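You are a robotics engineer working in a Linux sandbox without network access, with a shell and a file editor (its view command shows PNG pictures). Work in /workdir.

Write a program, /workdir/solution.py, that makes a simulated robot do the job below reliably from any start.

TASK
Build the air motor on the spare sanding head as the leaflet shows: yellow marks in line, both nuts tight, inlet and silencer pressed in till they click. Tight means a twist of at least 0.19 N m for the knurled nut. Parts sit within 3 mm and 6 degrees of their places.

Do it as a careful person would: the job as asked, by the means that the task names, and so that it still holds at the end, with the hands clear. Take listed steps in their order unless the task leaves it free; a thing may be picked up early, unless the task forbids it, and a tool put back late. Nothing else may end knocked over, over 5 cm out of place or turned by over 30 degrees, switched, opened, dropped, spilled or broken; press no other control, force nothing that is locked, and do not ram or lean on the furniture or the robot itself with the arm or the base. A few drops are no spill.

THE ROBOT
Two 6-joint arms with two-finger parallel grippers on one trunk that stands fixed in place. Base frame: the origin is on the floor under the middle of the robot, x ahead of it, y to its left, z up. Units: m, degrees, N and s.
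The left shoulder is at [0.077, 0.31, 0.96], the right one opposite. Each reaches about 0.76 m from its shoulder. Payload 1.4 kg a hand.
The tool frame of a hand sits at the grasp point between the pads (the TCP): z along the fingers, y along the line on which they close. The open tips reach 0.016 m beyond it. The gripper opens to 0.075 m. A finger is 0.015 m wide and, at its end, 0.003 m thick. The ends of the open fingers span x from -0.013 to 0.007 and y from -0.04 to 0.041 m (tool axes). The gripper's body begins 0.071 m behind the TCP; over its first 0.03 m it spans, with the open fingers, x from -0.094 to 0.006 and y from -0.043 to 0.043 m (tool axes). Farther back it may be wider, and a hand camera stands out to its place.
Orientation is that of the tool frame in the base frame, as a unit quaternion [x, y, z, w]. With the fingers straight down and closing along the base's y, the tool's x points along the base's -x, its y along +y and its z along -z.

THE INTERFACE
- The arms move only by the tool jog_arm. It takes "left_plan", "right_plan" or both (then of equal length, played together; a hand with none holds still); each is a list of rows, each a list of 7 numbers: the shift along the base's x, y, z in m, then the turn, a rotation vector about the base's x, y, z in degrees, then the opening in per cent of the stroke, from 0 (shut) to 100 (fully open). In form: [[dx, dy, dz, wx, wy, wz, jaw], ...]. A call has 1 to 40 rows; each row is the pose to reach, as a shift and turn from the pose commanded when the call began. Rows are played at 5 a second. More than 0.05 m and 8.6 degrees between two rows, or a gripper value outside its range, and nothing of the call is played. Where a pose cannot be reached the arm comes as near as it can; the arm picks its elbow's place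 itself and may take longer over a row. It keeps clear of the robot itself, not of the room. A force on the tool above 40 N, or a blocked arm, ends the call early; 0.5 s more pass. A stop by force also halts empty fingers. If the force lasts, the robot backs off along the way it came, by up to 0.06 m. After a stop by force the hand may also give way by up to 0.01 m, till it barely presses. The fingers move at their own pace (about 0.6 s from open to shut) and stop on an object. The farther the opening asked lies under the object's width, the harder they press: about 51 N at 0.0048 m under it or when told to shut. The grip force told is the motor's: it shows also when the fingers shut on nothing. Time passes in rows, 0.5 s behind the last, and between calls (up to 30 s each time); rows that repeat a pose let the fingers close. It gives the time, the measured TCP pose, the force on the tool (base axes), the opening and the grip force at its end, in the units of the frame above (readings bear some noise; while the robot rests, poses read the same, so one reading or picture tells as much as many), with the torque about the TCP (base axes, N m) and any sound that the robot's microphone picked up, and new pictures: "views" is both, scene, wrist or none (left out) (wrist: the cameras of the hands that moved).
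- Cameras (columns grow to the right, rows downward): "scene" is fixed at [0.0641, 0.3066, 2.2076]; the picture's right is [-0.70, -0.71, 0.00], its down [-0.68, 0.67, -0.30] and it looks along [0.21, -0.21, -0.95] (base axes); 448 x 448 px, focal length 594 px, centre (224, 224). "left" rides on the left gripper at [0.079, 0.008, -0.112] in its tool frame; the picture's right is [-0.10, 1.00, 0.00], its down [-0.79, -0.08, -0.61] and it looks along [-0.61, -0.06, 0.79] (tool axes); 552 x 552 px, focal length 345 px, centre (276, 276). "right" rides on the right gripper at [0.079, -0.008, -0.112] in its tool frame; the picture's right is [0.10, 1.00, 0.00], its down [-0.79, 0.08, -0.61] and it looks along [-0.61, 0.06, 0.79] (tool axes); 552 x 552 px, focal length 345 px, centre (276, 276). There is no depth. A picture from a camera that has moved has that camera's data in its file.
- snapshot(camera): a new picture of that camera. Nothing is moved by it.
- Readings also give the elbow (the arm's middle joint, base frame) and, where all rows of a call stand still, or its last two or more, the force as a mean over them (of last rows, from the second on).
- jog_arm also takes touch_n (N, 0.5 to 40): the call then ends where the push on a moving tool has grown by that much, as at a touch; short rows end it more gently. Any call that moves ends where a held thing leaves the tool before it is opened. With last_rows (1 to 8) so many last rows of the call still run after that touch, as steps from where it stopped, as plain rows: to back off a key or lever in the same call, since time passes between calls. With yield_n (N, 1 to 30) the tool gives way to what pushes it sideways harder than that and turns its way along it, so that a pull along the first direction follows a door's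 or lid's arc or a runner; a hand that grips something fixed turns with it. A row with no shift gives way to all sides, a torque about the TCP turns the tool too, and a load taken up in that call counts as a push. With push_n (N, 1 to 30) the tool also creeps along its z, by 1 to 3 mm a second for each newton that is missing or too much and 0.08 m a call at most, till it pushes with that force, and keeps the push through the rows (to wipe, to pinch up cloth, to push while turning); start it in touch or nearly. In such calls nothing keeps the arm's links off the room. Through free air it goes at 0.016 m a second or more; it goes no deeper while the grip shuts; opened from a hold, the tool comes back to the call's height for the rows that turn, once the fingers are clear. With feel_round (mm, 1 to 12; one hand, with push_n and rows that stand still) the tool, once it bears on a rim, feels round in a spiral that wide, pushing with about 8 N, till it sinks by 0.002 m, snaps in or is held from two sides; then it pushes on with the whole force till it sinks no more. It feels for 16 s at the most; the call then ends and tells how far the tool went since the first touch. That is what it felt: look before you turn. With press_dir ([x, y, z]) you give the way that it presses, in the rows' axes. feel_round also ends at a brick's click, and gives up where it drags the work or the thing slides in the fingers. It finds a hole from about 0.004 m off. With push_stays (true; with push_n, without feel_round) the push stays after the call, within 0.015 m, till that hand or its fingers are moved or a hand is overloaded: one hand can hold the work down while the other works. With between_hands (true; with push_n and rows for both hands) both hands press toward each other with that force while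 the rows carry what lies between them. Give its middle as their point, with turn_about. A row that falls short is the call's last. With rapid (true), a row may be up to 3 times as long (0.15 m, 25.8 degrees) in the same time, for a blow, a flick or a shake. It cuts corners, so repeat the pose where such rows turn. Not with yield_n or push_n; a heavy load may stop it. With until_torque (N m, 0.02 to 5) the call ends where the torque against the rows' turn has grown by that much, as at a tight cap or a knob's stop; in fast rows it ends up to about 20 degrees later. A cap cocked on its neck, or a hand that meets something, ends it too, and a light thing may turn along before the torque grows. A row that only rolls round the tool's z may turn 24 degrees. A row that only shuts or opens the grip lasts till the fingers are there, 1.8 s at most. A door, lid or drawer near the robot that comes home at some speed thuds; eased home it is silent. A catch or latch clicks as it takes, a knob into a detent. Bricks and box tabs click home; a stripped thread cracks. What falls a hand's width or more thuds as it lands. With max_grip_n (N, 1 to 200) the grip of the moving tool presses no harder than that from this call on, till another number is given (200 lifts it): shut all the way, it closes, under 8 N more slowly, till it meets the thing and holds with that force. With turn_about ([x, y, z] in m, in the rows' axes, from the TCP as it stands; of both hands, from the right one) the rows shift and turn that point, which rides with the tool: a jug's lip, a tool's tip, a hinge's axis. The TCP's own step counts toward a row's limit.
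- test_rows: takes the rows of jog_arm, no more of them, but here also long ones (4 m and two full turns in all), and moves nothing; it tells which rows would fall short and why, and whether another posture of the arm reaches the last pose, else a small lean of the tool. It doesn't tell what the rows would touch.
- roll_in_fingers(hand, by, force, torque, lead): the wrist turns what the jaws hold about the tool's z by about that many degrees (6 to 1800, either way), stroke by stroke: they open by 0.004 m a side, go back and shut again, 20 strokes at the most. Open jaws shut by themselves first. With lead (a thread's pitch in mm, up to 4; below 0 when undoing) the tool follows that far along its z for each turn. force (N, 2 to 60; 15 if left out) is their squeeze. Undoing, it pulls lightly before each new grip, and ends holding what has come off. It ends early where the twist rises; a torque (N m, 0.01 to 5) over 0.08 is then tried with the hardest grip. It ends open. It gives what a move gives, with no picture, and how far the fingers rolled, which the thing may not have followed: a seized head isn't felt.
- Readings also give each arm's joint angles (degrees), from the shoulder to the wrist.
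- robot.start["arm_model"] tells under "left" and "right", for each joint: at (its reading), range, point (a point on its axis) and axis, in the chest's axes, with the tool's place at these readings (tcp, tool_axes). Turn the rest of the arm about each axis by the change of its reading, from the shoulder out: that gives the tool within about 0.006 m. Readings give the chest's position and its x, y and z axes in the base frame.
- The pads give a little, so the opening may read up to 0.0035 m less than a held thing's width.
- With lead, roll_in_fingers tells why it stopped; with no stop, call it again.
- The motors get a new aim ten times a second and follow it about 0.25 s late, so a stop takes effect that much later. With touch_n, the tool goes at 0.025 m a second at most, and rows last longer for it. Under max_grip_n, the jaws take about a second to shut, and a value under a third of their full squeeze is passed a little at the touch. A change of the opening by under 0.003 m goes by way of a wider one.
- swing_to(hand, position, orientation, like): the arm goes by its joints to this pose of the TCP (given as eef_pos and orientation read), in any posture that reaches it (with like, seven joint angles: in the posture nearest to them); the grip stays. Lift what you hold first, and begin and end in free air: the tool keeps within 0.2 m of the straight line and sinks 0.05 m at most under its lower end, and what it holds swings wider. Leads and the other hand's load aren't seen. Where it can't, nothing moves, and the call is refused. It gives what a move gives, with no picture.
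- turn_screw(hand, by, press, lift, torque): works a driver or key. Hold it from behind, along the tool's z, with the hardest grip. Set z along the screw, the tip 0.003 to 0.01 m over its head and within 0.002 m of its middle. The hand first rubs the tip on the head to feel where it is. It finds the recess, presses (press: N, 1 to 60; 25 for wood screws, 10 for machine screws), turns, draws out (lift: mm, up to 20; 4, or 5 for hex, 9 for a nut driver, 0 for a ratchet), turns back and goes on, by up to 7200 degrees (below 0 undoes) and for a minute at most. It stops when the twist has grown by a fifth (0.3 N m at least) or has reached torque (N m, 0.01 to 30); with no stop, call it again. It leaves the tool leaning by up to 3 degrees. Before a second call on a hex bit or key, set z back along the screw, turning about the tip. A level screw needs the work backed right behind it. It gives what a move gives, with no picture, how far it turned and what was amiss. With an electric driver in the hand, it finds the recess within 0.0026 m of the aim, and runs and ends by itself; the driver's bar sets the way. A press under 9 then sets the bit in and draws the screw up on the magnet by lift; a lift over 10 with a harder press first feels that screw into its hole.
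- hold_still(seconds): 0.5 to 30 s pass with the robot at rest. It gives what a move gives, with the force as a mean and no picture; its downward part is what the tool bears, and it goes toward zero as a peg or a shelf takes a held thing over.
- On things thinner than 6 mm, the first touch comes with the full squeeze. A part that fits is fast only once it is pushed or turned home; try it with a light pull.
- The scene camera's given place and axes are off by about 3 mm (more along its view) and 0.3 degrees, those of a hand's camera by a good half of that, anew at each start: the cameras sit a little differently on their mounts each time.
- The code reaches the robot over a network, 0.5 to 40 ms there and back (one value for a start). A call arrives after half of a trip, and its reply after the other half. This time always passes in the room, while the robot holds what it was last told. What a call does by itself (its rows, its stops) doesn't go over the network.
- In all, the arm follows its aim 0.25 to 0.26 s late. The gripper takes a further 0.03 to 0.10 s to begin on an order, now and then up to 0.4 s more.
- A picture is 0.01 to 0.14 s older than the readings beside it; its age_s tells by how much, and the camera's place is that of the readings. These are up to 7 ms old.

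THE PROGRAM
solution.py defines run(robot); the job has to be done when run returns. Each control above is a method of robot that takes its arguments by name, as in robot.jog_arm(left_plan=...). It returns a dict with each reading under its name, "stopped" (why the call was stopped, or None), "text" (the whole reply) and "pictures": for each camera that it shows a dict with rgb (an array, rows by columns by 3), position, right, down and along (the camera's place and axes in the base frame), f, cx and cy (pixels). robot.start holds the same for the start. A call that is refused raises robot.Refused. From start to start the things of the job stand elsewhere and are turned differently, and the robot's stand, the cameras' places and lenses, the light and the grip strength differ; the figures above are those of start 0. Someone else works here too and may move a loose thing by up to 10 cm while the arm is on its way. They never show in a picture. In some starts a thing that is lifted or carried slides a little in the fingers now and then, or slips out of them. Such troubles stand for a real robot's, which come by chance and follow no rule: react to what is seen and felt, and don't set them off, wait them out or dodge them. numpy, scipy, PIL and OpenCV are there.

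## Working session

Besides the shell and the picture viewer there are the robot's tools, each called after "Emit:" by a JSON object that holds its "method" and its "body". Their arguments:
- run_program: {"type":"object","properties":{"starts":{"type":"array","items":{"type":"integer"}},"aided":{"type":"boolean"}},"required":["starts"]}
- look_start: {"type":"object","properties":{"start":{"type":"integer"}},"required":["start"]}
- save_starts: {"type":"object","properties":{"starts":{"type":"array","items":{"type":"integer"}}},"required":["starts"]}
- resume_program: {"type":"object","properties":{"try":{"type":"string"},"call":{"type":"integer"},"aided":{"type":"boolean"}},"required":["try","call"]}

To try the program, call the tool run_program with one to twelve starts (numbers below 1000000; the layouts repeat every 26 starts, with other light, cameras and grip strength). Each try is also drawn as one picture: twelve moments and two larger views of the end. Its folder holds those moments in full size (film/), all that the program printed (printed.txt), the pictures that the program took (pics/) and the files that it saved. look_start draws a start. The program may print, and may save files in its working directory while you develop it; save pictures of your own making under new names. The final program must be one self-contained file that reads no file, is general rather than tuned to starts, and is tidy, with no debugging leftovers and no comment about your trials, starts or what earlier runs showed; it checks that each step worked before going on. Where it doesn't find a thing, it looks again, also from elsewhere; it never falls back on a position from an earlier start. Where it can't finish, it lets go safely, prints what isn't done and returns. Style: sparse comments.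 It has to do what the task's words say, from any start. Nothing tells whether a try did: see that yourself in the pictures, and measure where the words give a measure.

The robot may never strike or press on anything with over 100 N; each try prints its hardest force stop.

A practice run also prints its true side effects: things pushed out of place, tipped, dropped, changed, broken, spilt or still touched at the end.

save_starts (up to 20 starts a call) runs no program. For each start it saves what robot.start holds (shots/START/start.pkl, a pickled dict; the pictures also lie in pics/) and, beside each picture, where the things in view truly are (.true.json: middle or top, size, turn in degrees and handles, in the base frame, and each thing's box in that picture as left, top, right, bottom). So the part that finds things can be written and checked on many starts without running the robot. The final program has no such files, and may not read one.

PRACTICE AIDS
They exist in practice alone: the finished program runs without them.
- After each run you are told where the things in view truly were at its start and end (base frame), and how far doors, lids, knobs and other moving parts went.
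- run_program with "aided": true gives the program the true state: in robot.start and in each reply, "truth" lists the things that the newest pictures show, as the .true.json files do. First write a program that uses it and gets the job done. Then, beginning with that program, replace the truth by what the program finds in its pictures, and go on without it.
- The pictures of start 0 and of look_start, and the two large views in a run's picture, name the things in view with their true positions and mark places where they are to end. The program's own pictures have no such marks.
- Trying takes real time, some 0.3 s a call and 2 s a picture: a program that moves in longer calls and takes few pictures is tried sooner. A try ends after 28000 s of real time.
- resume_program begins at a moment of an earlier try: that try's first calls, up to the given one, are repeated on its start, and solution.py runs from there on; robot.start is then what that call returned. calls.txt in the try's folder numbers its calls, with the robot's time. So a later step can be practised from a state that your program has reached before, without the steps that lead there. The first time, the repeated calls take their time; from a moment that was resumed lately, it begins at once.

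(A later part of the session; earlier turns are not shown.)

```bash
cd /workdir; ls; wc -l src/*.py dev/*.py
```

```text
dev
pics
runs
shots
solution.py
src
start0
view
   179 src/a_geometry.py
   159 src/b_shapes.py
    82 src/c_parts.py
   190 src/d_vision.py
   292 src/e_arm.py
    84 src/f_head.py
   173 src/g_room.py
   199 src/gg_find.py
   101 src/h_survey.py
   105 src/i_locate.py
   155 src/j_grasps.py
    61 src/jj_rake.py
   279 src/k_hands.py
   438 src/m_job.py
    14 src/n_run.py
    80 dev/base0.py
     3 dev/build.py
    74 dev/cal1.py
    35 dev/cal2.py
    13 dev/cal3.py
    46 dev/cal4.py
    21 dev/cal5.py
    41 dev/cal6.py
    18 dev/det.py
    11 dev/dr.py
    14 dev/dry.py
    64 dev/e1.py
   135 dev/e2.py
   255 dev/e3.py
    34 dev/e4.py
    25 dev/e5.py
    28 dev/e6.py
    13 dev/ed.py
    24 dev/exp_drag.py
    27 dev/eye.py
    12 dev/far.py
     3 dev/final.py
    22 dev/fr.py
    12 dev/g1.py
    24 dev/g2.py
    28 dev/g3.py
    22 dev/g4.py
    66 dev/harness.py
    14 dev/he.py
    22 dev/he2.py
    12 dev/hf.py
    33 dev/kin0.py
    26 dev/lay.py
   105 dev/lib.py
    17 dev/lofty.py
    19 dev/main.py
     6 dev/mk.py
    13 dev/mont.py
     9 dev/mv.py
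     9 dev/nf.py
    15 dev/nf2.py
    14 dev/p1.py
     9 dev/p2.py
     6 dev/p3.py
    35 dev/plan.py
     7 dev/sh.py
    10 dev/show.py
    11 dev/sm.py
    11 dev/sv.py
    15 dev/t.py
    12 dev/t1.py
     8 dev/t2.py
    11 dev/undef.py
    14 dev/vd.py
    26 dev/vo.py
    15 dev/vt.py
     2 dev/w.py
     6 dev/x1.py
    15 dev/x2.py
    11 dev/x3.py
  4199 total
```

```bash
cd /workdir; cat src/a_geometry.py src/b_shapes.py src/c_parts.py
```

```text
"""Builds the air motor on the sanding head, step by step as the leaflet shows."""
import collections
import functools
import itertools

import cv2
import numpy as np
from scipy.spatial import ConvexHull, cKDTree
from scipy.spatial.transform import Rotation

cv2.setNumThreads(1)

MM = 1e-3
DEG = np.pi / 180
TABLE_Z = 0.74
SIDE = {"left": 1, "right": -1}
UP = np.array([0.0, 0.0, 1.0])


class Failure(Exception):
    """A step did not work out."""


class Lost(Failure):
    """A part is not where it should be."""


# ---------------------------------------------------------------- geometry

def norm(v):
    return np.linalg.norm(v, axis=-1)


def unit(v):
    return v / np.maximum(norm(v), 1e-12)[..., None]


def wrap(angle, period=2 * np.pi):
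    return (angle + period / 2) % period - period / 2


def shift(x=0.0, y=0.0, z=0.0):
    T = np.eye(4)
    T[:3, 3] = x, y, z
    return T


def rot_x(a):
    c, s = np.cos(a), np.sin(a)
    return np.array([[1, 0, 0, 0], [0, c, -s, 0], [0, s, c, 0], [0, 0, 0, 1.0]])


def rot_y(a):
    c, s = np.cos(a), np.sin(a)
    return np.array([[c, 0, s, 0], [0, 1, 0, 0], [-s, 0, c, 0], [0, 0, 0, 1.0]])


def rot_z(a):
    c, s = np.cos(a), np.sin(a)
    return np.array([[c, -s, 0, 0], [s, c, 0, 0], [0, 0, 1, 0], [0, 0, 0, 1.0]])


def pose(position, rotation):
    T = shift(*position)
    T[:3, :3] = rotation
    return T


def inv(T):
    return pose(-T[:3, :3].T @ T[:3, 3], T[:3, :3].T)


def apply(T, points):
    return np.asarray(points) @ T[:3, :3].T + T[:3, 3]


def turn(rotvec):
    return cv2.Rodrigues(np.asarray(rotvec, float))[0]


def nudged(T, d):
    return pose(T[:3, 3] + d[:3], turn(d[3:]) @ T[:3, :3])


def turned_about(T, pivot, rotvec):
    R = turn(rotvec)
    return pose(pivot + R @ (T[:3, 3] - pivot), R @ T[:3, :3])


def gap(A, B):
    """The shift and turn, in base axes, that lead from pose B to pose A."""
    return np.r_[A[:3, 3] - B[:3, 3], Rotation.from_matrix(A[:3, :3] @ B[:3, :3].T).as_rotvec()]


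def yaw_of(T):
    return np.arctan2(T[1, 0], T[0, 0])


def upright(T):
    return shift(*T[:3, 3]) @ rot_z(yaw_of(T))


def tilt_of(T):
    return np.arccos(np.clip(T[2, 2], -1, 1))


def toppled(T):
    return bool(T[2, 2] < 0.5)


def flat_distance(A, B):
    return norm(A[:2, 3] - B[:2, 3])


# ---------------------------------------------------------------- kinematics

UPPER_ARM, FOREARM, WRIST_LINK = 0.264, np.hypot(0.06, 0.245), 0.074
ELBOW_BEND = np.arctan2(0.06, 0.245)
TCP_OFFSET = np.array([0.044, 0.0, 0.1663])
DOWN = rot_y(np.pi)
COMMAND_LOW = np.array([-105, -40, 24, -87, -86, -117]) * DEG
COMMAND_HIGH = np.array([103, 116, 163, 86, 85, 116]) * DEG
JOINT_LOW = np.array([-100, -35, 32, -82, -82, -113]) * DEG
JOINT_HIGH = np.array([100, 113, 160, 83, 82, 113]) * DEG
LINK_MASS = np.array([1.2, 0.9, 0.45, 0.95])


def arm_base(hand):
    return np.array([0.06, 0.3 * SIDE[hand], 0.96])


def chain(hand, q):
    """A point on each joint's axis, the axes, and the tool's pose."""
    yawed = rot_z(q[0])
    out, across = yawed[:3, 0], yawed[:3, 1]
    shoulder = arm_base(hand) + 0.02 * out
    elbow = shoulder + UPPER_ARM * (np.sin(q[1]) * out + np.cos(q[1]) * UP)
    slope = q[1] + q[2] - ELBOW_BEND
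    wrist = elbow + FOREARM * (np.sin(slope) * out + np.cos(slope) * UP)
    link = yawed @ rot_y(q[1] + q[2] + q[3] - np.pi)
    knuckle = wrist - WRIST_LINK * link[:3, 2]
    T = link @ rot_x(q[4]) @ rot_z(q[5]) @ DOWN
    T[:3, 3] = knuckle + T[:3, :3] @ TCP_OFFSET
    points = np.array([arm_base(hand), shoulder, elbow, wrist, knuckle, knuckle])
    return points, np.array([UP, across, across, across, link[:3, 0], -T[:3, 2]]), T


def forward(hand, q):
    return chain(hand, q)[2]


def jacobian(hand, q, point=None):
    points, axes, T = chain(hand, q)
    return np.vstack([np.cross(axes, (T[:3, 3] if point is None else point) - points).T, axes.T])


def inverse(hand, T):
    """Joint angles for a tool pose; a pose out of reach gives a straight elbow."""
    knuckle = T[:3, 3] - T[:3, :3] @ TCP_OFFSET - arm_base(hand)
    yaw = np.arctan2(knuckle[1], knuckle[0])
    M = rot_z(-yaw) @ T @ DOWN
    pitch = np.arctan2(M[0, 2], M[2, 2])
    r = np.hypot(knuckle[0], knuckle[1]) - 0.02 + WRIST_LINK * np.sin(pitch)
    z = knuckle[2] + WRIST_LINK * np.cos(pitch)
    c = min(1.0, max(-1.0, (r * r + z * z - UPPER_ARM ** 2 - FOREARM ** 2) / (2 * UPPER_ARM * FOREARM)))
    bend = np.arccos(c)
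    lean = np.arctan2(r, z) - np.arctan2(FOREARM * np.sin(bend), UPPER_ARM + FOREARM * c)
    return np.array([yaw, lean, bend + ELBOW_BEND, pitch + np.pi - lean - bend - ELBOW_BEND,
                     -np.arcsin(min(1.0, max(-1.0, M[1, 2]))), np.arctan2(M[1, 0], M[1, 1])])


def gravity_torque(hand, q):
    points, axes, T = chain(hand, q)
    centres = np.vstack([(points[1:4] + points[2:5]) / 2, points[4] + 0.055 * T[:3, 2]])
    torque = np.zeros(6)
    for j in range(1, 5):
        lever = LINK_MASS[j - 1:] @ (centres[j - 1:] - points[j])
        torque[j] = 9.81 * (axes[j, 1] * lever[0] - axes[j, 0] * lever[1])
    return torque
# ---------------------------------------------------------------- shapes

class Prism:
    """An upright prism over a rounded rectangle. Sizes are given in millimetres.

    edges names what a camera can follow: the top rim (t), the bottom rim (b), the sides (s).
    """

    def __init__(self, half_x, half_y, radius, z0, z1, x=0, y=0, yaw=0, edges="tbs", solid=True):
        self.core = np.array([half_x - radius, half_y - radius]) * MM
        self.radius, self.z0, self.z1 = radius * MM, z0 * MM, z1 * MM
        self.frame = shift(x * MM, y * MM) @ rot_z(yaw * DEG)
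        self.into = inv(self.frame)
        self.edges, self.solid = edges, solid

    def flat_gap(self, local):
        d = np.abs(local[..., :2]) - self.core
        return norm(np.maximum(d, 0)) + np.minimum(d.max(-1), 0) - self.radius

    def distance(self, points):
        local = apply(self.into, points)
        flat = self.flat_gap(local)
        high = np.maximum(self.z0 - local[:, 2], local[:, 2] - self.z1)
        return np.hypot(np.maximum(flat, 0), np.maximum(high, 0)) + np.minimum(np.maximum(flat, high), 0)

    def hides(self, eye, points, grow):
        start = apply(self.into, points)
        ray = apply(self.into, eye) - start
        rise = np.where(np.abs(ray[:, 2]) < 1e-9, 1e-9, ray[:, 2])
        ends = (np.array([[self.z0 - grow], [self.z1 + grow]]) - start[:, 2]) / rise
        near, far = np.maximum(ends.min(0), 0), np.minimum(ends.max(0), 1)
        speed = np.maximum(norm(ray[:, :2]), 1e-9)
        closest = -(start[:, :2] * ray[:, :2]).sum(1) / speed ** 2
        spread = np.linspace(-1, 1, 11)[:, None] * norm(self.core) / speed if self.core.any() else np.zeros((1, 1))
        steps = np.clip(closest + spread, near, far)
        return (near < far) & (self.flat_gap(start + steps[..., None] * ray).min(0) < grow)

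    def outline(self, spacing):
        """Points round the prism with their outward normals."""
        points, normals = [], []
        for k, corner in enumerate(self.core * [[1, 1], [-1, 1], [-1, -1], [1, -1]]):
            count = max(int(self.radius * np.pi / 2 / spacing), 4 if self.radius > 1.5 * MM else 0)
            for a in (k + (np.arange(count) + 0.5) / max(count, 1)) * np.pi / 2:
                normals.append([np.cos(a), np.sin(a), 0])
                points.append(np.r_[corner, 0] + self.radius * np.array(normals[-1]))
            a, length = (k + 1) * np.pi / 2, 2 * self.core[k % 2]
            normal, count = np.array([np.cos(a), np.sin(a), 0]), int(length / spacing)
            for t in (np.arange(count) + 0.5) / max(count, 1) * length:
                normals.append(normal)
                points.append(np.r_[corner, 0] + self.radius * normal + t * np.cross(UP, normal))
        return apply(self.frame, points), np.array(normals) @ self.frame[:3, :3].T

    def contour(self, eye, spacing):
        """Points on the two upright lines that bound the prism as seen from the eye."""
        eye = apply(self.into, eye)[:2]
        corners = self.core * [[1, 1], [-1, 1], [-1, -1], [1, -1]]
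        rays = corners - eye
        if self.flat_gap(eye) < 2 * MM:
            return np.zeros((0, 3))
        bearing = np.arctan2(rays[:, 1], rays[:, 0])
        spread = np.arcsin(self.radius / norm(rays))
        count = max(2, int((self.z1 - self.z0) / spacing))
        heights = self.z0 + (np.arange(count) + 0.8) / (count + 0.6) * (self.z1 - self.z0)
        points = []
        for way in (1, -1):
            k = np.argmax(way * wrap(bearing - bearing[0]) + spread)
            a = bearing[k] + way * (spread[k] + np.pi / 2)
            points += [[*(corners[k] + self.radius * np.array([np.cos(a), np.sin(a)])), z] for z in heights]
        return apply(self.frame, points)


def disc(radius, z0, z1, x=0, y=0, edges="tbs"):
    return Prism(radius, radius, radius, z0, z1, x, y, edges=edges)


def ring(radius, z, x=0, y=0, face="t"):
    return Prism(radius, radius, radius, z, z, x, y, edges=face, solid=False)


class Shape:
    """A rigid thing made of prisms; lines are further edges, each (from, to, normal of its face).

    With a tint, a direction in colour space, only the outline counts, where that tint falls off outward.
    """

    def __init__(self, prisms, spacing=2.0, lines=(), tint=None):
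        self.prisms, self.spacing, self.tint = prisms, spacing * MM, tint
        self.solids = [p for p in prisms if p.solid]
        rows = [np.zeros((0, 12))]
        for p in prisms:
            for name, z, cap in (("t", p.z1, UP), ("b", p.z0, -UP)):
                if name in p.edges:
                    points, normals = p.outline(self.spacing)
                    caps = np.tile(cap, (len(points), 1))
                    rows.append(np.hstack([points + z * UP, np.cross(UP, normals), caps, normals if p.solid else caps]))
        for a, b, normal in lines:
            a, b = np.array(a) * MM, np.array(b) * MM
            count = max(2, int(norm(b - a) / self.spacing))
            rows.append([np.r_[a + (b - a) * (i + 0.5) / count, unit(b - a), normal, normal] for i in range(count)])
        self.rims = np.vstack(rows)
        self.centre = self.rims[:, :3].mean(0) if len(self.rims) else np.zeros(3)
        self.height = max((p.z1 for p in self.solids), default=0)
        self.reach = max((norm(p.frame[:2, 3]) + norm(p.core) + p.radius for p in self.solids), default=0)

    def distance(self, points):
        return np.min([p.distance(points) for p in self.solids], axis=0)

    def hides(self, eye, points, grow):
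        hidden = np.zeros(len(points), bool)
        for p in self.solids:
            hidden |= p.hides(eye, points, grow)
        return hidden

    def edges(self, eye):
        """Points and tangents of the edges that can be seen from the eye, in the shape's frame."""
        towards = unit(eye - self.rims[:, :3])
        cap, side = (towards * self.rims[:, 6:9]).sum(1), (towards * self.rims[:, 9:]).sum(1)
        facing = np.maximum(cap, side) > 0.08
        if self.tint is not None and self.solids:
            facing &= cap * side < 0
        sides = np.vstack([np.zeros((0, 3))] + [p.contour(eye, self.spacing) for p in self.prisms if "s" in p.edges])
        points = np.vstack([self.rims[facing, :3], sides])
        tangents = np.vstack([self.rims[facing, 3:6], np.tile(UP, (len(sides), 1))])
        seen = ~self.hides(eye, points, -0.15 * MM)
        return points[seen], tangents[seen]

    def cloud(self):
        """Points all over the surface."""
        spacing, parts = min(1.6 * self.spacing, self.spacing + 2 * MM), []
        for p in self.solids:
            points = p.outline(spacing)[0]
            parts += [points + z * UP for z in np.linspace(p.z0, p.z1, 2 + int((p.z1 - p.z0) / spacing))]
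            grid = np.array(list(itertools.product(*(np.arange(-h, h, spacing) for h in p.core + p.radius), [p.z1])))
            parts.append(apply(p.frame, grid[p.flat_gap(grid) < -0.3 * spacing]))
        points = np.vstack(parts)
        return points[self.distance(points + 0.1 * MM * UP) > -0.05 * MM]


class Hulls:
    """A body made of convex pieces, each given by its corners."""

    def __init__(self, pieces):
        self.pieces, self.corners = pieces, np.vstack(pieces)
        planes = [np.unique(ConvexHull(corners).equations.round(6), axis=0) for corners in pieces]
        self.planes, self.first = np.vstack(planes), np.cumsum([0] + [len(p) for p in planes[:-1]])

    def heights(self, points):
        return points @ self.planes[:, :3].T + self.planes[:, 3]

    def distance(self, points):
        return np.maximum.reduceat(self.heights(points), self.first, axis=1).min(1)

    def hides(self, eye, points, grow):
        here, there = self.heights(points) - grow - MM, self.heights(eye) - grow - MM
        crossing = here / np.where(here == there, 1e-12, here - there)
        enters = np.maximum.reduceat(np.where(here > 0, np.where(there < 0, crossing, 2), 0), self.first, axis=1)
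        leaves = np.minimum.reduceat(np.where(there > 0, np.where(here < 0, crossing, -1), 1), self.first, axis=1)
        return (enters < leaves).any(1)
# ---------------------------------------------------------------- the things on the table

SEAT, STUD_TOP, STUD_Y = 70, 151, 36
SCREWS = np.array([[86 * x, 86 * y, 16.3] for x, y in ((1, 1), (1, -1), (-1, -1), (-1, 1))]
                  + [[84 * np.cos(a * DEG), 84 * np.sin(a * DEG), 40.3] for a in (0, 120, 240)]) * MM
BROWN = np.array([1.0, -1.4, 0.4], np.float32)


def slab(height, hole=4.7):
    holes = [ring(hole, z, 0, y, face) for y in (STUD_Y, -STUD_Y) for z, face in ((height, "t"), (0, "b"))]
    return [Prism(28.8, 46.8, 14.3, 0.1, height - 0.1)] + holes


def rotor_slots(z, normal):
    lines = []
    for k in range(5):
        a, b, c, d = apply(rot_z(72 * k * DEG), [[19.5, 1.9, z], [8.8, 1.9, z], [8.8, -1.9, z], [19.5, -1.9, z]])
        lines += [(a, b, normal), (b, c, normal), (c, d, normal)]
    return lines


STUDS = Shape([p for y in (STUD_Y, -STUD_Y) for p in (disc(3.95, SEAT, STUD_TOP - 2, 0, y, "s"), ring(2.6, STUD_TOP, 0, y))])
HEAD = Shape(
    [Prism(99.7, 99.7, 14, 0, 9.9, edges="t"), disc(74, 10, 36, edges=""), disc(64, 36, 48, edges=""),
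     disc(50, 48, 58.5, edges="t"), Prism(28.8, 46.8, 14.3, 58.5, SEAT, edges="t"),
     Prism(30, 13, 1, 38, 66, 59, -49, -40, edges=""), ring(13.3, SEAT)]
    + [Prism(13, 8, 0.1, 10, 35, 81 * np.cos(a * DEG), 81 * np.sin(a * DEG), a, edges="") for a in (0, 120, 240)]
    + STUDS.prisms, 4)

SHAPES = {
    "bearing": Shape([disc(12.85, 0.2, 7.8)] + [ring(r, z, face=face) for r in (10.85, 7.4) for z, face in ((7.8, "t"), (0.2, "b"))]),
    "shaft": Shape([disc(4.8, 2, 68, edges="s"), disc(3.7, 0, 70, edges="tb")]),
    "plate": Shape(slab(10) + [ring(5.8, 10), ring(5.8, 0, face="b")], 3),
    "rotor": Shape([disc(19.85, 0, 29.8), ring(5.5, 29.8), ring(5.5, 0, face="b")], 2, rotor_slots(29.8, UP) + rotor_slots(0, -UP)),
    "cylinder": Shape(slab(30, 4.5) + [ring(22.95, 30, 2.1), ring(22.95, 0, 2.1, face="b")], 3),
    "vane": Shape([Prism(5.3, 1.45, 0.3, 0, 29.8)], 1.2, tint=BROWN),
    "cover": Shape(slab(16, 4.9) + [disc(8.2, 16, 26.5, 16), disc(8.2, 16, 26.5, -16),
                                    ring(4.3, 26.6, 16), ring(4.3, 26.6, -16)], 3),
    "washer": Shape([disc(8.5, 0, 1.8, edges="t"), ring(4.5, 1.8), ring(4.5, 0, face="b")], 1.5),
    "nut": Shape([disc(12.1, 5, 18), disc(8, 0, 5, edges="b"), ring(4.2, 18)]),
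    "inlet": Shape([disc(3.9, 0, 12, edges="s"), disc(7.5, 12, 26, edges="bs"), disc(5.5, 26, 40, edges="s"),
                    disc(4.2, 40, 44, edges="t"), ring(2.7, 44)], 1.5),
    "silencer": Shape([disc(3.9, 0, 12, edges="s"), disc(8.2, 12, 16, edges="b"), disc(7.9, 16, 47.5)], 1.5),
    "block": Shape([Prism(85, 27.5, 0.1, 0, 18, 0, 22.5), Prism(85, 22.5, 0.1, 0, 28, 0, -27.5)], 5),
    "board": Shape([Prism(62.5, 45, 0.1, 0, 8, -37.5), Prism(37.5, 45, 0.1, 0, 21, 62.5)]
                   + [p for y in (22, -22) for p in (Prism(22, 4, 0.1, 8, 16, -68, y, edges="t"), ring(5, 21, 62, y))], 5),
    "leaflet": Shape([Prism(151, 210, 0.1, -1, 0, 151, edges="t")], 10),
}
LEAFLET_LEAN = shift(-0.073, 0, 0.003) @ rot_y(-61 * DEG)
ROUND = ("bearing", "shaft", "washer", "nut", "inlet", "silencer")
FITTINGS = ("inlet", "silencer")
TIPPY = ("shaft", "vane") + FITTINGS
ROTOR_TOP = Shape([ring(19.85, 29.8), ring(5.5, 29.8)], 1.2, rotor_slots(29.8, UP))


# ---------------------------------------------------------------- the hand

FULL_OPENING = 0.075
FINGERTIP = np.array([0, 0, 16 * MM])
# Sections of a finger: z, front x, back x, thickness at the front and at the back.
FINGER = [(15.5, 6, -6.8, 2.7, 2.7), (-12, 6, -28, 7.7, 5), (-52, 6, -75, 22.5, 10)]
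FINGER_OUTLINE = Shape([], 1.0, [(np.multiply(a, [1, side, 1]), np.multiply(b, [1, side, 1]), (1, 0, 0)) for side in (1, -1) for a, b in (
    ((5.5, 44.34, -9.1), (5.5, 40.33, 13.4)), ((5.5, 37.5, 14.9), (5.5, 39.5, 14.9)),
    ((1.5, 37.5, 14.9), (-6.5, 37.5, 14.9)), ((-9.95, 37.5, 10.9), (-28.7, 37.5, -15.1)))])


def box(xs, ys, zs):
    return np.array(list(itertools.product(xs, ys, zs))) * MM


@functools.lru_cache(None)
def hand_at(half_millimetres):
    half, pieces = half_millimetres / 4, []
    for side, sections in itertools.product((1, -1), zip(FINGER, FINGER[1:])):
        pieces.append(MM * np.array([[x, side * (half + y), z] for z, front, back, thick, thin in sections
                                     for x, y in ((front, 0), (front, thick), (back, 0), (back, thin))]))
    flanges = [box((-94, 6), (side * half, side * (half + 24)), (-52, -71)) for side in (1, -1)]
    return Hulls(pieces + flanges + [box((-94, 6), (-43, 43), (-71, -101))])


def hand_shape(opening):
    return hand_at(round(2 * opening / MM))
```

```bash
cd /workdir; cat src/k_hands.py
```

```text
# ---------------------------------------------------------------- handling parts

class Bench:
    """The two arms and all that stands on the table."""

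    def __init__(self, robot):
        self.arms = [Arm(robot, hand) for hand in SIDE]
        self.arms[0].other, self.arms[1].other = self.arms[::-1]
        self.things, self.walls, self.head = [], np.zeros((0, 3)), None

    def space(self, arm, without=(), postures=()):
        away = [a.held for a in self.arms] + list(without)
        return Space(arm, [t for t in self.things if t not in away], self.walls, postures or [posture(arm.other, *REST)])

    def travel(self, arm, q, opening=None, without=()):
        """Goes to a posture; the other arm makes room if it has to."""
        other = arm.other
        arm.opening = arm.opening if opening is None else opening
        width = max(arm.opening, arm.width)
        for last_try in (False, True):
            space = self.space(arm, without, [other.q])
            try:
                if not last_try and space.clearance(q, width) < min(1, self.space(arm, without).clearance(q, width)):
                    raise Failure("the other arm is in the way")
                stops = space.route(arm.q, q, width, 1.5 if last_try else 0)
                break
            except Failure:
                if last_try:
                    raise
                self.park(other)
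        self.run_through(arm, stops)

    def run_through(self, arm, stops):
        path = [q for a, b in zip(stops, stops[1:]) for q in arm.joint_path(a, b, 0.03 if arm.held else 0.04)]
        path.insert(-1, 0.7 * path[-1] + 0.3 * ([stops[0]] + path)[-2])
        arm.trim = np.zeros(3)
        if not arm.follow(path, ease=True) or np.abs(arm.q - stops[-1]).max() > 8 * DEG:
            raise Failure(f"the {arm.hand} arm stopped on its way")

    def park(self, arm):
        rest = posture(arm, *REST)
        if np.abs(arm.q - rest).max() > 5 * DEG:
            self.run_through(arm, self.space(arm, postures=[arm.other.q]).route(arm.q, rest, arm.width, 1.5))

    def look(self, arm, subject):
        """A picture that knows what may hide the subject."""
        view, other = arm.view(), arm.other
        view.screens = screens(view, subject, self.things) + [(hand_shape(other.width), other.tool)]
        return view

    def relocate(self, arm, part, radius):
        """Corrects the pose of a part at rest from a new picture; a hidden part goes by its holder, or stays as it was."""
        view, holder = self.look(arm, part), self.holder(part)
        if holder:
            fit = fit_resting([view], holder, radius)
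            holder = holder if fit.support > 0.4 else None
        if holder:
            for thing in [t for t in self.things if self.holder(t) is holder]:
                thing.pose = fit.pose @ inv(holder.pose) @ thing.pose
            holder.pose = fit.pose
        fit = fit_resting([view], part, radius, bool(holder))
        log('  relocate', part.kind, (gap(fit.pose, part.pose) / U).round(1), round(fit.support, 2), fit.count, keep=([view], part, fit.pose), level=2)  #D
        if fit.count >= 10 and fit.support > 0.45:
            part.pose = fit.pose
        elif fit.count >= 20 and not (holder and fit.support > 0.1):
            raise Lost(f"the {part.kind} is not where it was")

    def holder(self, part):
        """The block or board that a part rests on, if any."""
        for thing in self.things:
            if thing.kind in ("block", "board") and thing is not part and part.pose[2, 3] > thing.pose[2, 3] + 3 * MM:
                if thing.shape.distance(apply(inv(thing.pose), [part.pose[:3, 3]]))[0] < 4 * MM:
                    return thing
        return None

    def pick(self, part, grasp):
        arm, grip, hold = grasp.arm, GRIPS[part.kind], inv(part.pose) @ grasp.tool
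        rise = max(0.035, part.cloud[:, 2].max() + 0.02 - apply(grasp.tool, FINGERTIP)[2])
        thickness, holder = np.ptp(part.cloud[:, 2]), self.holder(part)
        thin, flush = thickness < 0.012, thickness < 4 * MM and not (holder and part.pose[2, 3] - holder.pose[2, 3] > 0.012)
        if flush:
            lowest = apply(grasp.tool, hand_shape(grasp.opening).corners)[:, 2].min()
            hold = inv(part.pose) @ shift(z=part.middle[2] + MM - lowest) @ grasp.tool
        self.travel(arm, arm.reach(shift(z=rise) @ grasp.tool), grasp.opening)
        self.relocate(arm, part, 14 * MM)
        arm.land(shift(z=2 * MM * thin) @ part.pose @ hold, rise - 0.01)
        for attempt in range(6):
            if attempt < 2:
                self.relocate(arm, part, 4 * MM)
            miss = apply(part.pose @ hold, FINGERTIP) - apply(arm.tool, FINGERTIP)
            log('  pick miss', (miss / MM).round(1), (gap(part.pose @ hold, arm.tool)[3:] / DEG).round(1))  #D
            if attempt == 5 or max(norm(miss[:2]) / 1.7, abs(miss[2]) / (0.7 if thin else 1.5)) < (1 + 0.25 * attempt) * MM:
                break
            arm.land(part.pose @ hold)
        if flush:
            arm.force, arm.force_point = -2.5 * UP, FINGERTIP
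            arm.go(shift(z=-2.5 * MM) @ part.pose @ hold)
        arm.grip(0, grip.squeeze + 10 * flush)
        arm.force = np.zeros(3)
        log('  width', round(arm.width / MM, 1), arm.reply[arm.hand + '_finger_force'])  #D
        if abs(arm.width / MM + 1.2 - grip.width) > 3.2:
            arm.grip(grasp.opening)
            arm.go(shift(z=rise) @ arm.tool)
            raise Lost(f"the fingers missed the {part.kind}")
        arm.in_hand = inv(arm.tool) @ part.pose
        arm.in_hand[1, 3] = inv(hold)[1, 3]
        arm.held, arm.force, arm.force_point = part, grip.weight * UP, apply(inv(arm.tool), part.middle)
        arm.go(shift(z=0.04) @ arm.tool, 0.01)

    def watch(self, arm, point, postures, part, slope=0.6, elsewhere=False):
        """Brings the other hand's camera to where it sees the point from the side while the arm works there."""
        eye = arm.other
        space, tool = self.space(eye, [part], postures), arm.forward(postures[0])
        sight, present = (unit(point - apply(T, a.mount[:3, 3])) for T, a in ((tool, arm), (eye.tool, eye)))
        screens = [(hand_shape(GRIPS[part.kind].width * MM), inv(tool)), (STUDS, inv(self.head))]
        screens += [(t.shape, inv(t.pose)) for t in self.things if t.built and t.cloud[:, 2].max() > point[2] + 4 * MM]
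        small = part.kind in ("vane", "washer")

        def merit(camera):
            ray, distance = unit(point - camera[:3, 3]), norm(point - camera[:3, 3])
            across = unit(np.cross(UP, ray)) * (7 if small else 10)
            heights = (4,) if part.kind == "washer" else (2, 9, 16)
            probes = point + MM * np.array([a * across + z * UP for a in (-1, -0.6, -0.25, 0, 0.25, 0.6, 1) for z in heights])
            hidden = np.any([shape.hides(apply(into, camera[:3, 3]), apply(into, probes), 0) for shape, into in screens], axis=0)
            backed = STUDS.hides(apply(inv(self.head), point + ray), apply(inv(self.head), probes), 0)
            return (1.5 * min(norm(np.cross(ray, sight)), 0.85) - (3 if small else 1.5) * hidden.mean() - 0.4 * backed.mean()
                    - 0.9 * abs(ray[2] + slope) - 3 * distance - 2 * norm(ray - camera[:3, 2]) ** 2
                    - 5 * elsewhere * max(0.2 - abs(np.cross(ray, present)[2]), 0))

        found, towards = [], heading(eye, point)
        for yaw, pitch, distance, aim in itertools.product(range(-78, 79, 6), (-8, 4, 14, 24, 34), (0.21, 0.24, 0.28, 0.33), (0, 0.2)):
            R = tool_turn(towards + yaw * DEG, pitch * DEG)
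            T = shift(*(point - apply(R @ eye.mount, distance * np.array([0, -aim, 1])))) @ R
            q = eye.inverse(T)
            if eye.margin(q) > 0:
                found.append((merit(T @ eye.mount) - 3 * max(STEADY_ELBOW - q[2], 0), q))
        found.append((merit(eye.tool @ eye.mount) + (0.12 if eye.opening == FULL_OPENING else -9), eye.q))
        for _, q in sorted(found, key=lambda f: -f[0]):
            if space.clearance(q, FULL_OPENING) > 2:
                if np.abs(q - eye.q).max() > 0:
                    self.travel(eye, q, FULL_OPENING)
                return

    def views_of_head(self, subject, arms=None):
        """Pictures from both hands, their cameras placed by what they see of the head."""
        views = []
        for arm in arms or self.arms:
            view = self.look(arm, subject)
            screens = view.screens
            view.screens = [s for s in screens if s[0] is not HEAD] + [(subject.shape, subject.pose)]
            place_camera(view, self.head)
            view.screens = [(shape, shift(z=-1.2 * MM) @ T) for shape, T in screens]
            views.append(view)
        return views

    def locate_held(self, arm, loose, mate=None):
        """Measures where the held part and its mate are."""
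        part = arm.held
        part.pose = arm.tool @ arm.in_hand
        views = self.views_of_head(part)
        own = views[self.arms.index(arm)]
        fit = fit_held(views, part.shape, own, arm.in_hand, loose)
        if not loose and (fit.support < 0.75 or fit.surprise > 1.5):
            fit = max(fit, fit_held(views, part.shape, own, arm.in_hand, True), key=lambda f: f.support)
        log('  held', (gap(inv(own.tool) @ fit.pose, arm.in_hand) / U).round(1), round(fit.support, 2), fit.count, keep=(views, part, fit.pose), level=2)  #D
        if fit.support < 0.35:
            raise Lost(f"the {part.kind} is not seen in the fingers")
        part.pose, arm.in_hand = fit.pose, inv(own.tool) @ fit.pose
        if mate:
            for view in views:
                view.screens = [s for s in view.screens if s[0] is not mate.shape] + [(part.shape, part.pose)]
            refit_mate(views, mate)
        return inv(arm.tool) @ fit.pose

    def engage(self, arm, goal, depth, mate):
        """Lines the held part up over the goal, where it first meets its counterpart, and rubs it in."""
        part = arm.held
        on_mate = inv(mate.pose) @ goal if mate else None
        if mate and mate.kind == "shaft":
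            on_mate[:2, 3] = 0
        for attempt in range(12):
            carried = self.locate_held(arm, attempt == 0, mate)
            if mate:
                goal = upright(mate.pose @ on_mate)
            if not GRIPS[part.kind].symmetry:
                goal = goal @ rot_z(yaw_of(inv(goal) @ part.pose))
            miss = gap(goal, part.pose)
            log(' engage', (miss / U).round(1))  #D
            if miss[2] > depth and norm(miss[:2]) < min(1.5 * MM + 1.2 * miss[2], 8 * MM):
                return carried, goal
            if norm(miss[3:]) > 10 * DEG and self.space(arm).clearance(arm.reach(goal @ inv(carried)), arm.width, footing=True) < 0.1:
                raise Failure(f"the {part.kind} has swung too far in the fingers")
            if attempt or norm(miss[3:]) > 1.5 * DEG or norm(miss[:2]) > 4 * MM:
                arm.land(shift(z=5 * MM) @ goal @ inv(carried))
            if attempt < 11:
                push = 1.3 if part.kind == "bearing" else 2.5
                arm.rub(goal @ inv(carried), (3.5, 4.5, 6, 5, 7.5)[attempt % 5] * MM, push, (-1) ** attempt)
        raise Failure(f"the {part.kind} did not go in")

    def slide(self, arm, carried, goal):
        """Leads the engaged part straight down to the goal. Returns how far it stays short of it."""
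        part = arm.held
        if not GRIPS[part.kind].symmetry:
            goal = goal @ rot_z(yaw_of(inv(goal) @ part.pose))
        stalls = 0
        while True:
            height = (arm.tool @ carried)[2, 3] - goal[2, 3]
            if height < 2 * MM or stalls > 1:
                return height
            aim = max(height - 0.022, 0)
            start, end = (shift(z=z) @ goal @ inv(carried) for z in (height, aim))
            arm.follow(arm.line_path(start, end, 0.005))
            if (arm.tool @ carried)[2, 3] - goal[2, 3] > aim + 3 * MM:
                arm.shake()
            log('  slide', (gap(arm.tool @ carried, goal) / U).round(1), round(aim / MM))  #D
            stalls += (arm.tool @ carried)[2, 3] - goal[2, 3] > height - 2 * MM

    def let_go(self, arm, carried, rise):
        """Eases the arm, opens the fingers and draws them straight up."""
        part = arm.held
        arm.force = np.zeros(3)
        arm.relax()
        part.pose = arm.tool @ carried
        space, width = self.space(arm), GRIPS[part.kind].width * MM
        plays = [play for play in (10 * MM, 6 * MM) if space.clearance(arm.q, width + play, footing=True) > 0.9]
        arm.grip(width + max(plays + [RELEASE]))
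        arm.held = None
        arm.go(shift(z=rise) @ arm.tool, 0.015)

    def inspect(self, part, seat, highest, arms=None):
        """Measures how a part that was let go lies over its seat: shift and turn."""
        views = self.views_of_head(part, arms)
        fit = fit_seated(views, part, seat, highest)
        log('  inspect', (gap(fit.pose, seat) / U).round(1), round(fit.support, 2), fit.count, keep=(views, part, fit.pose))  #D
        part.pose = fit.pose
        return fit

    def press(self, part, depth):
        """Bears on the high side of a part with shut fingers."""
        spots = PRESS_RADII.get(part.kind, 0) * MM * np.array([[np.cos(a), np.sin(a), 0] for a in np.arange(12) * np.pi / 6])
        spots[:, 2] = [max(p.z1 for p in part.shape.solids if p.flat_gap(apply(p.into, spot)) < 0) for spot in spots]
        spots = np.unique(apply(part.pose, spots), axis=0)
        spots = spots[spots[:, 2] > spots[:, 2].max() - max(0.4 * MM, 0.2 * np.ptp(spots[:, 2]))]
        spaces = [self.space(arm, [part]) for arm in self.arms]
        touch, spot = max(((best_touch(spaces, [s + 0.02 * UP, s - min(depth, 6 * MM) * UP]), s) for s in spots), key=lambda t: t[0].score)
        arm = touch.arm
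        if not arm:
            raise Failure(f"no hand can press the {part.kind} down")
        log('  PRESS', part.kind, arm.hand, round(touch.score, 2), round(depth / MM, 1), level=0)  #D
        on = shift(*spot) @ touch.tool
        above = shift(z=max(0.03, self.at(0, 0, STUD_TOP + 15)[2, 3] - spot[2])) @ on
        self.watch(arm, spot, [arm.reach(on), arm.reach(above)], part)
        self.travel(arm, arm.reach(above), MM)
        arm.land(shift(z=5 * MM) @ on, above[2, 3] - on[2, 3] - 0.015)
        arm.force_point = FINGERTIP
        arm.rub(shift(z=-min(depth, 4 * MM)) @ on, 3 * MM, 2.5)
        arm.go(above)

    def settle(self, part, seat, highest):
        """Makes sure that a part that was let go lies on its seat, and presses it there if it hangs.

        Returns False if the part is not there at all.
        """
        proof = 0.6 if part.kind == "washer" else 0.45
        for attempt in range(6):
            seen = self.inspect(part, seat, highest).support > proof
            for arm in self.arms:
                if not seen:
                    self.park(arm)
                    self.watch(arm, apply(seat, part.shape.height * UP), [arm.q], part)
                    seen = self.inspect(part, seat, highest, [arm.other]).support > proof - 0.05
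            if not seen:
                return False
            height, slack = part.pose[2, 3] - seat[2, 3], (1.7 + 0.25 * attempt) * MM
            if height < slack and tilt_of(part.pose) * part.shape.reach < slack:
                part.pose = shift(z=-height) @ (part.pose if part.kind == "shaft" else upright(part.pose))
                return True
            self.press(part, max(height, 0))
        raise Failure(f"the {part.kind} does not go down to its seat")
```

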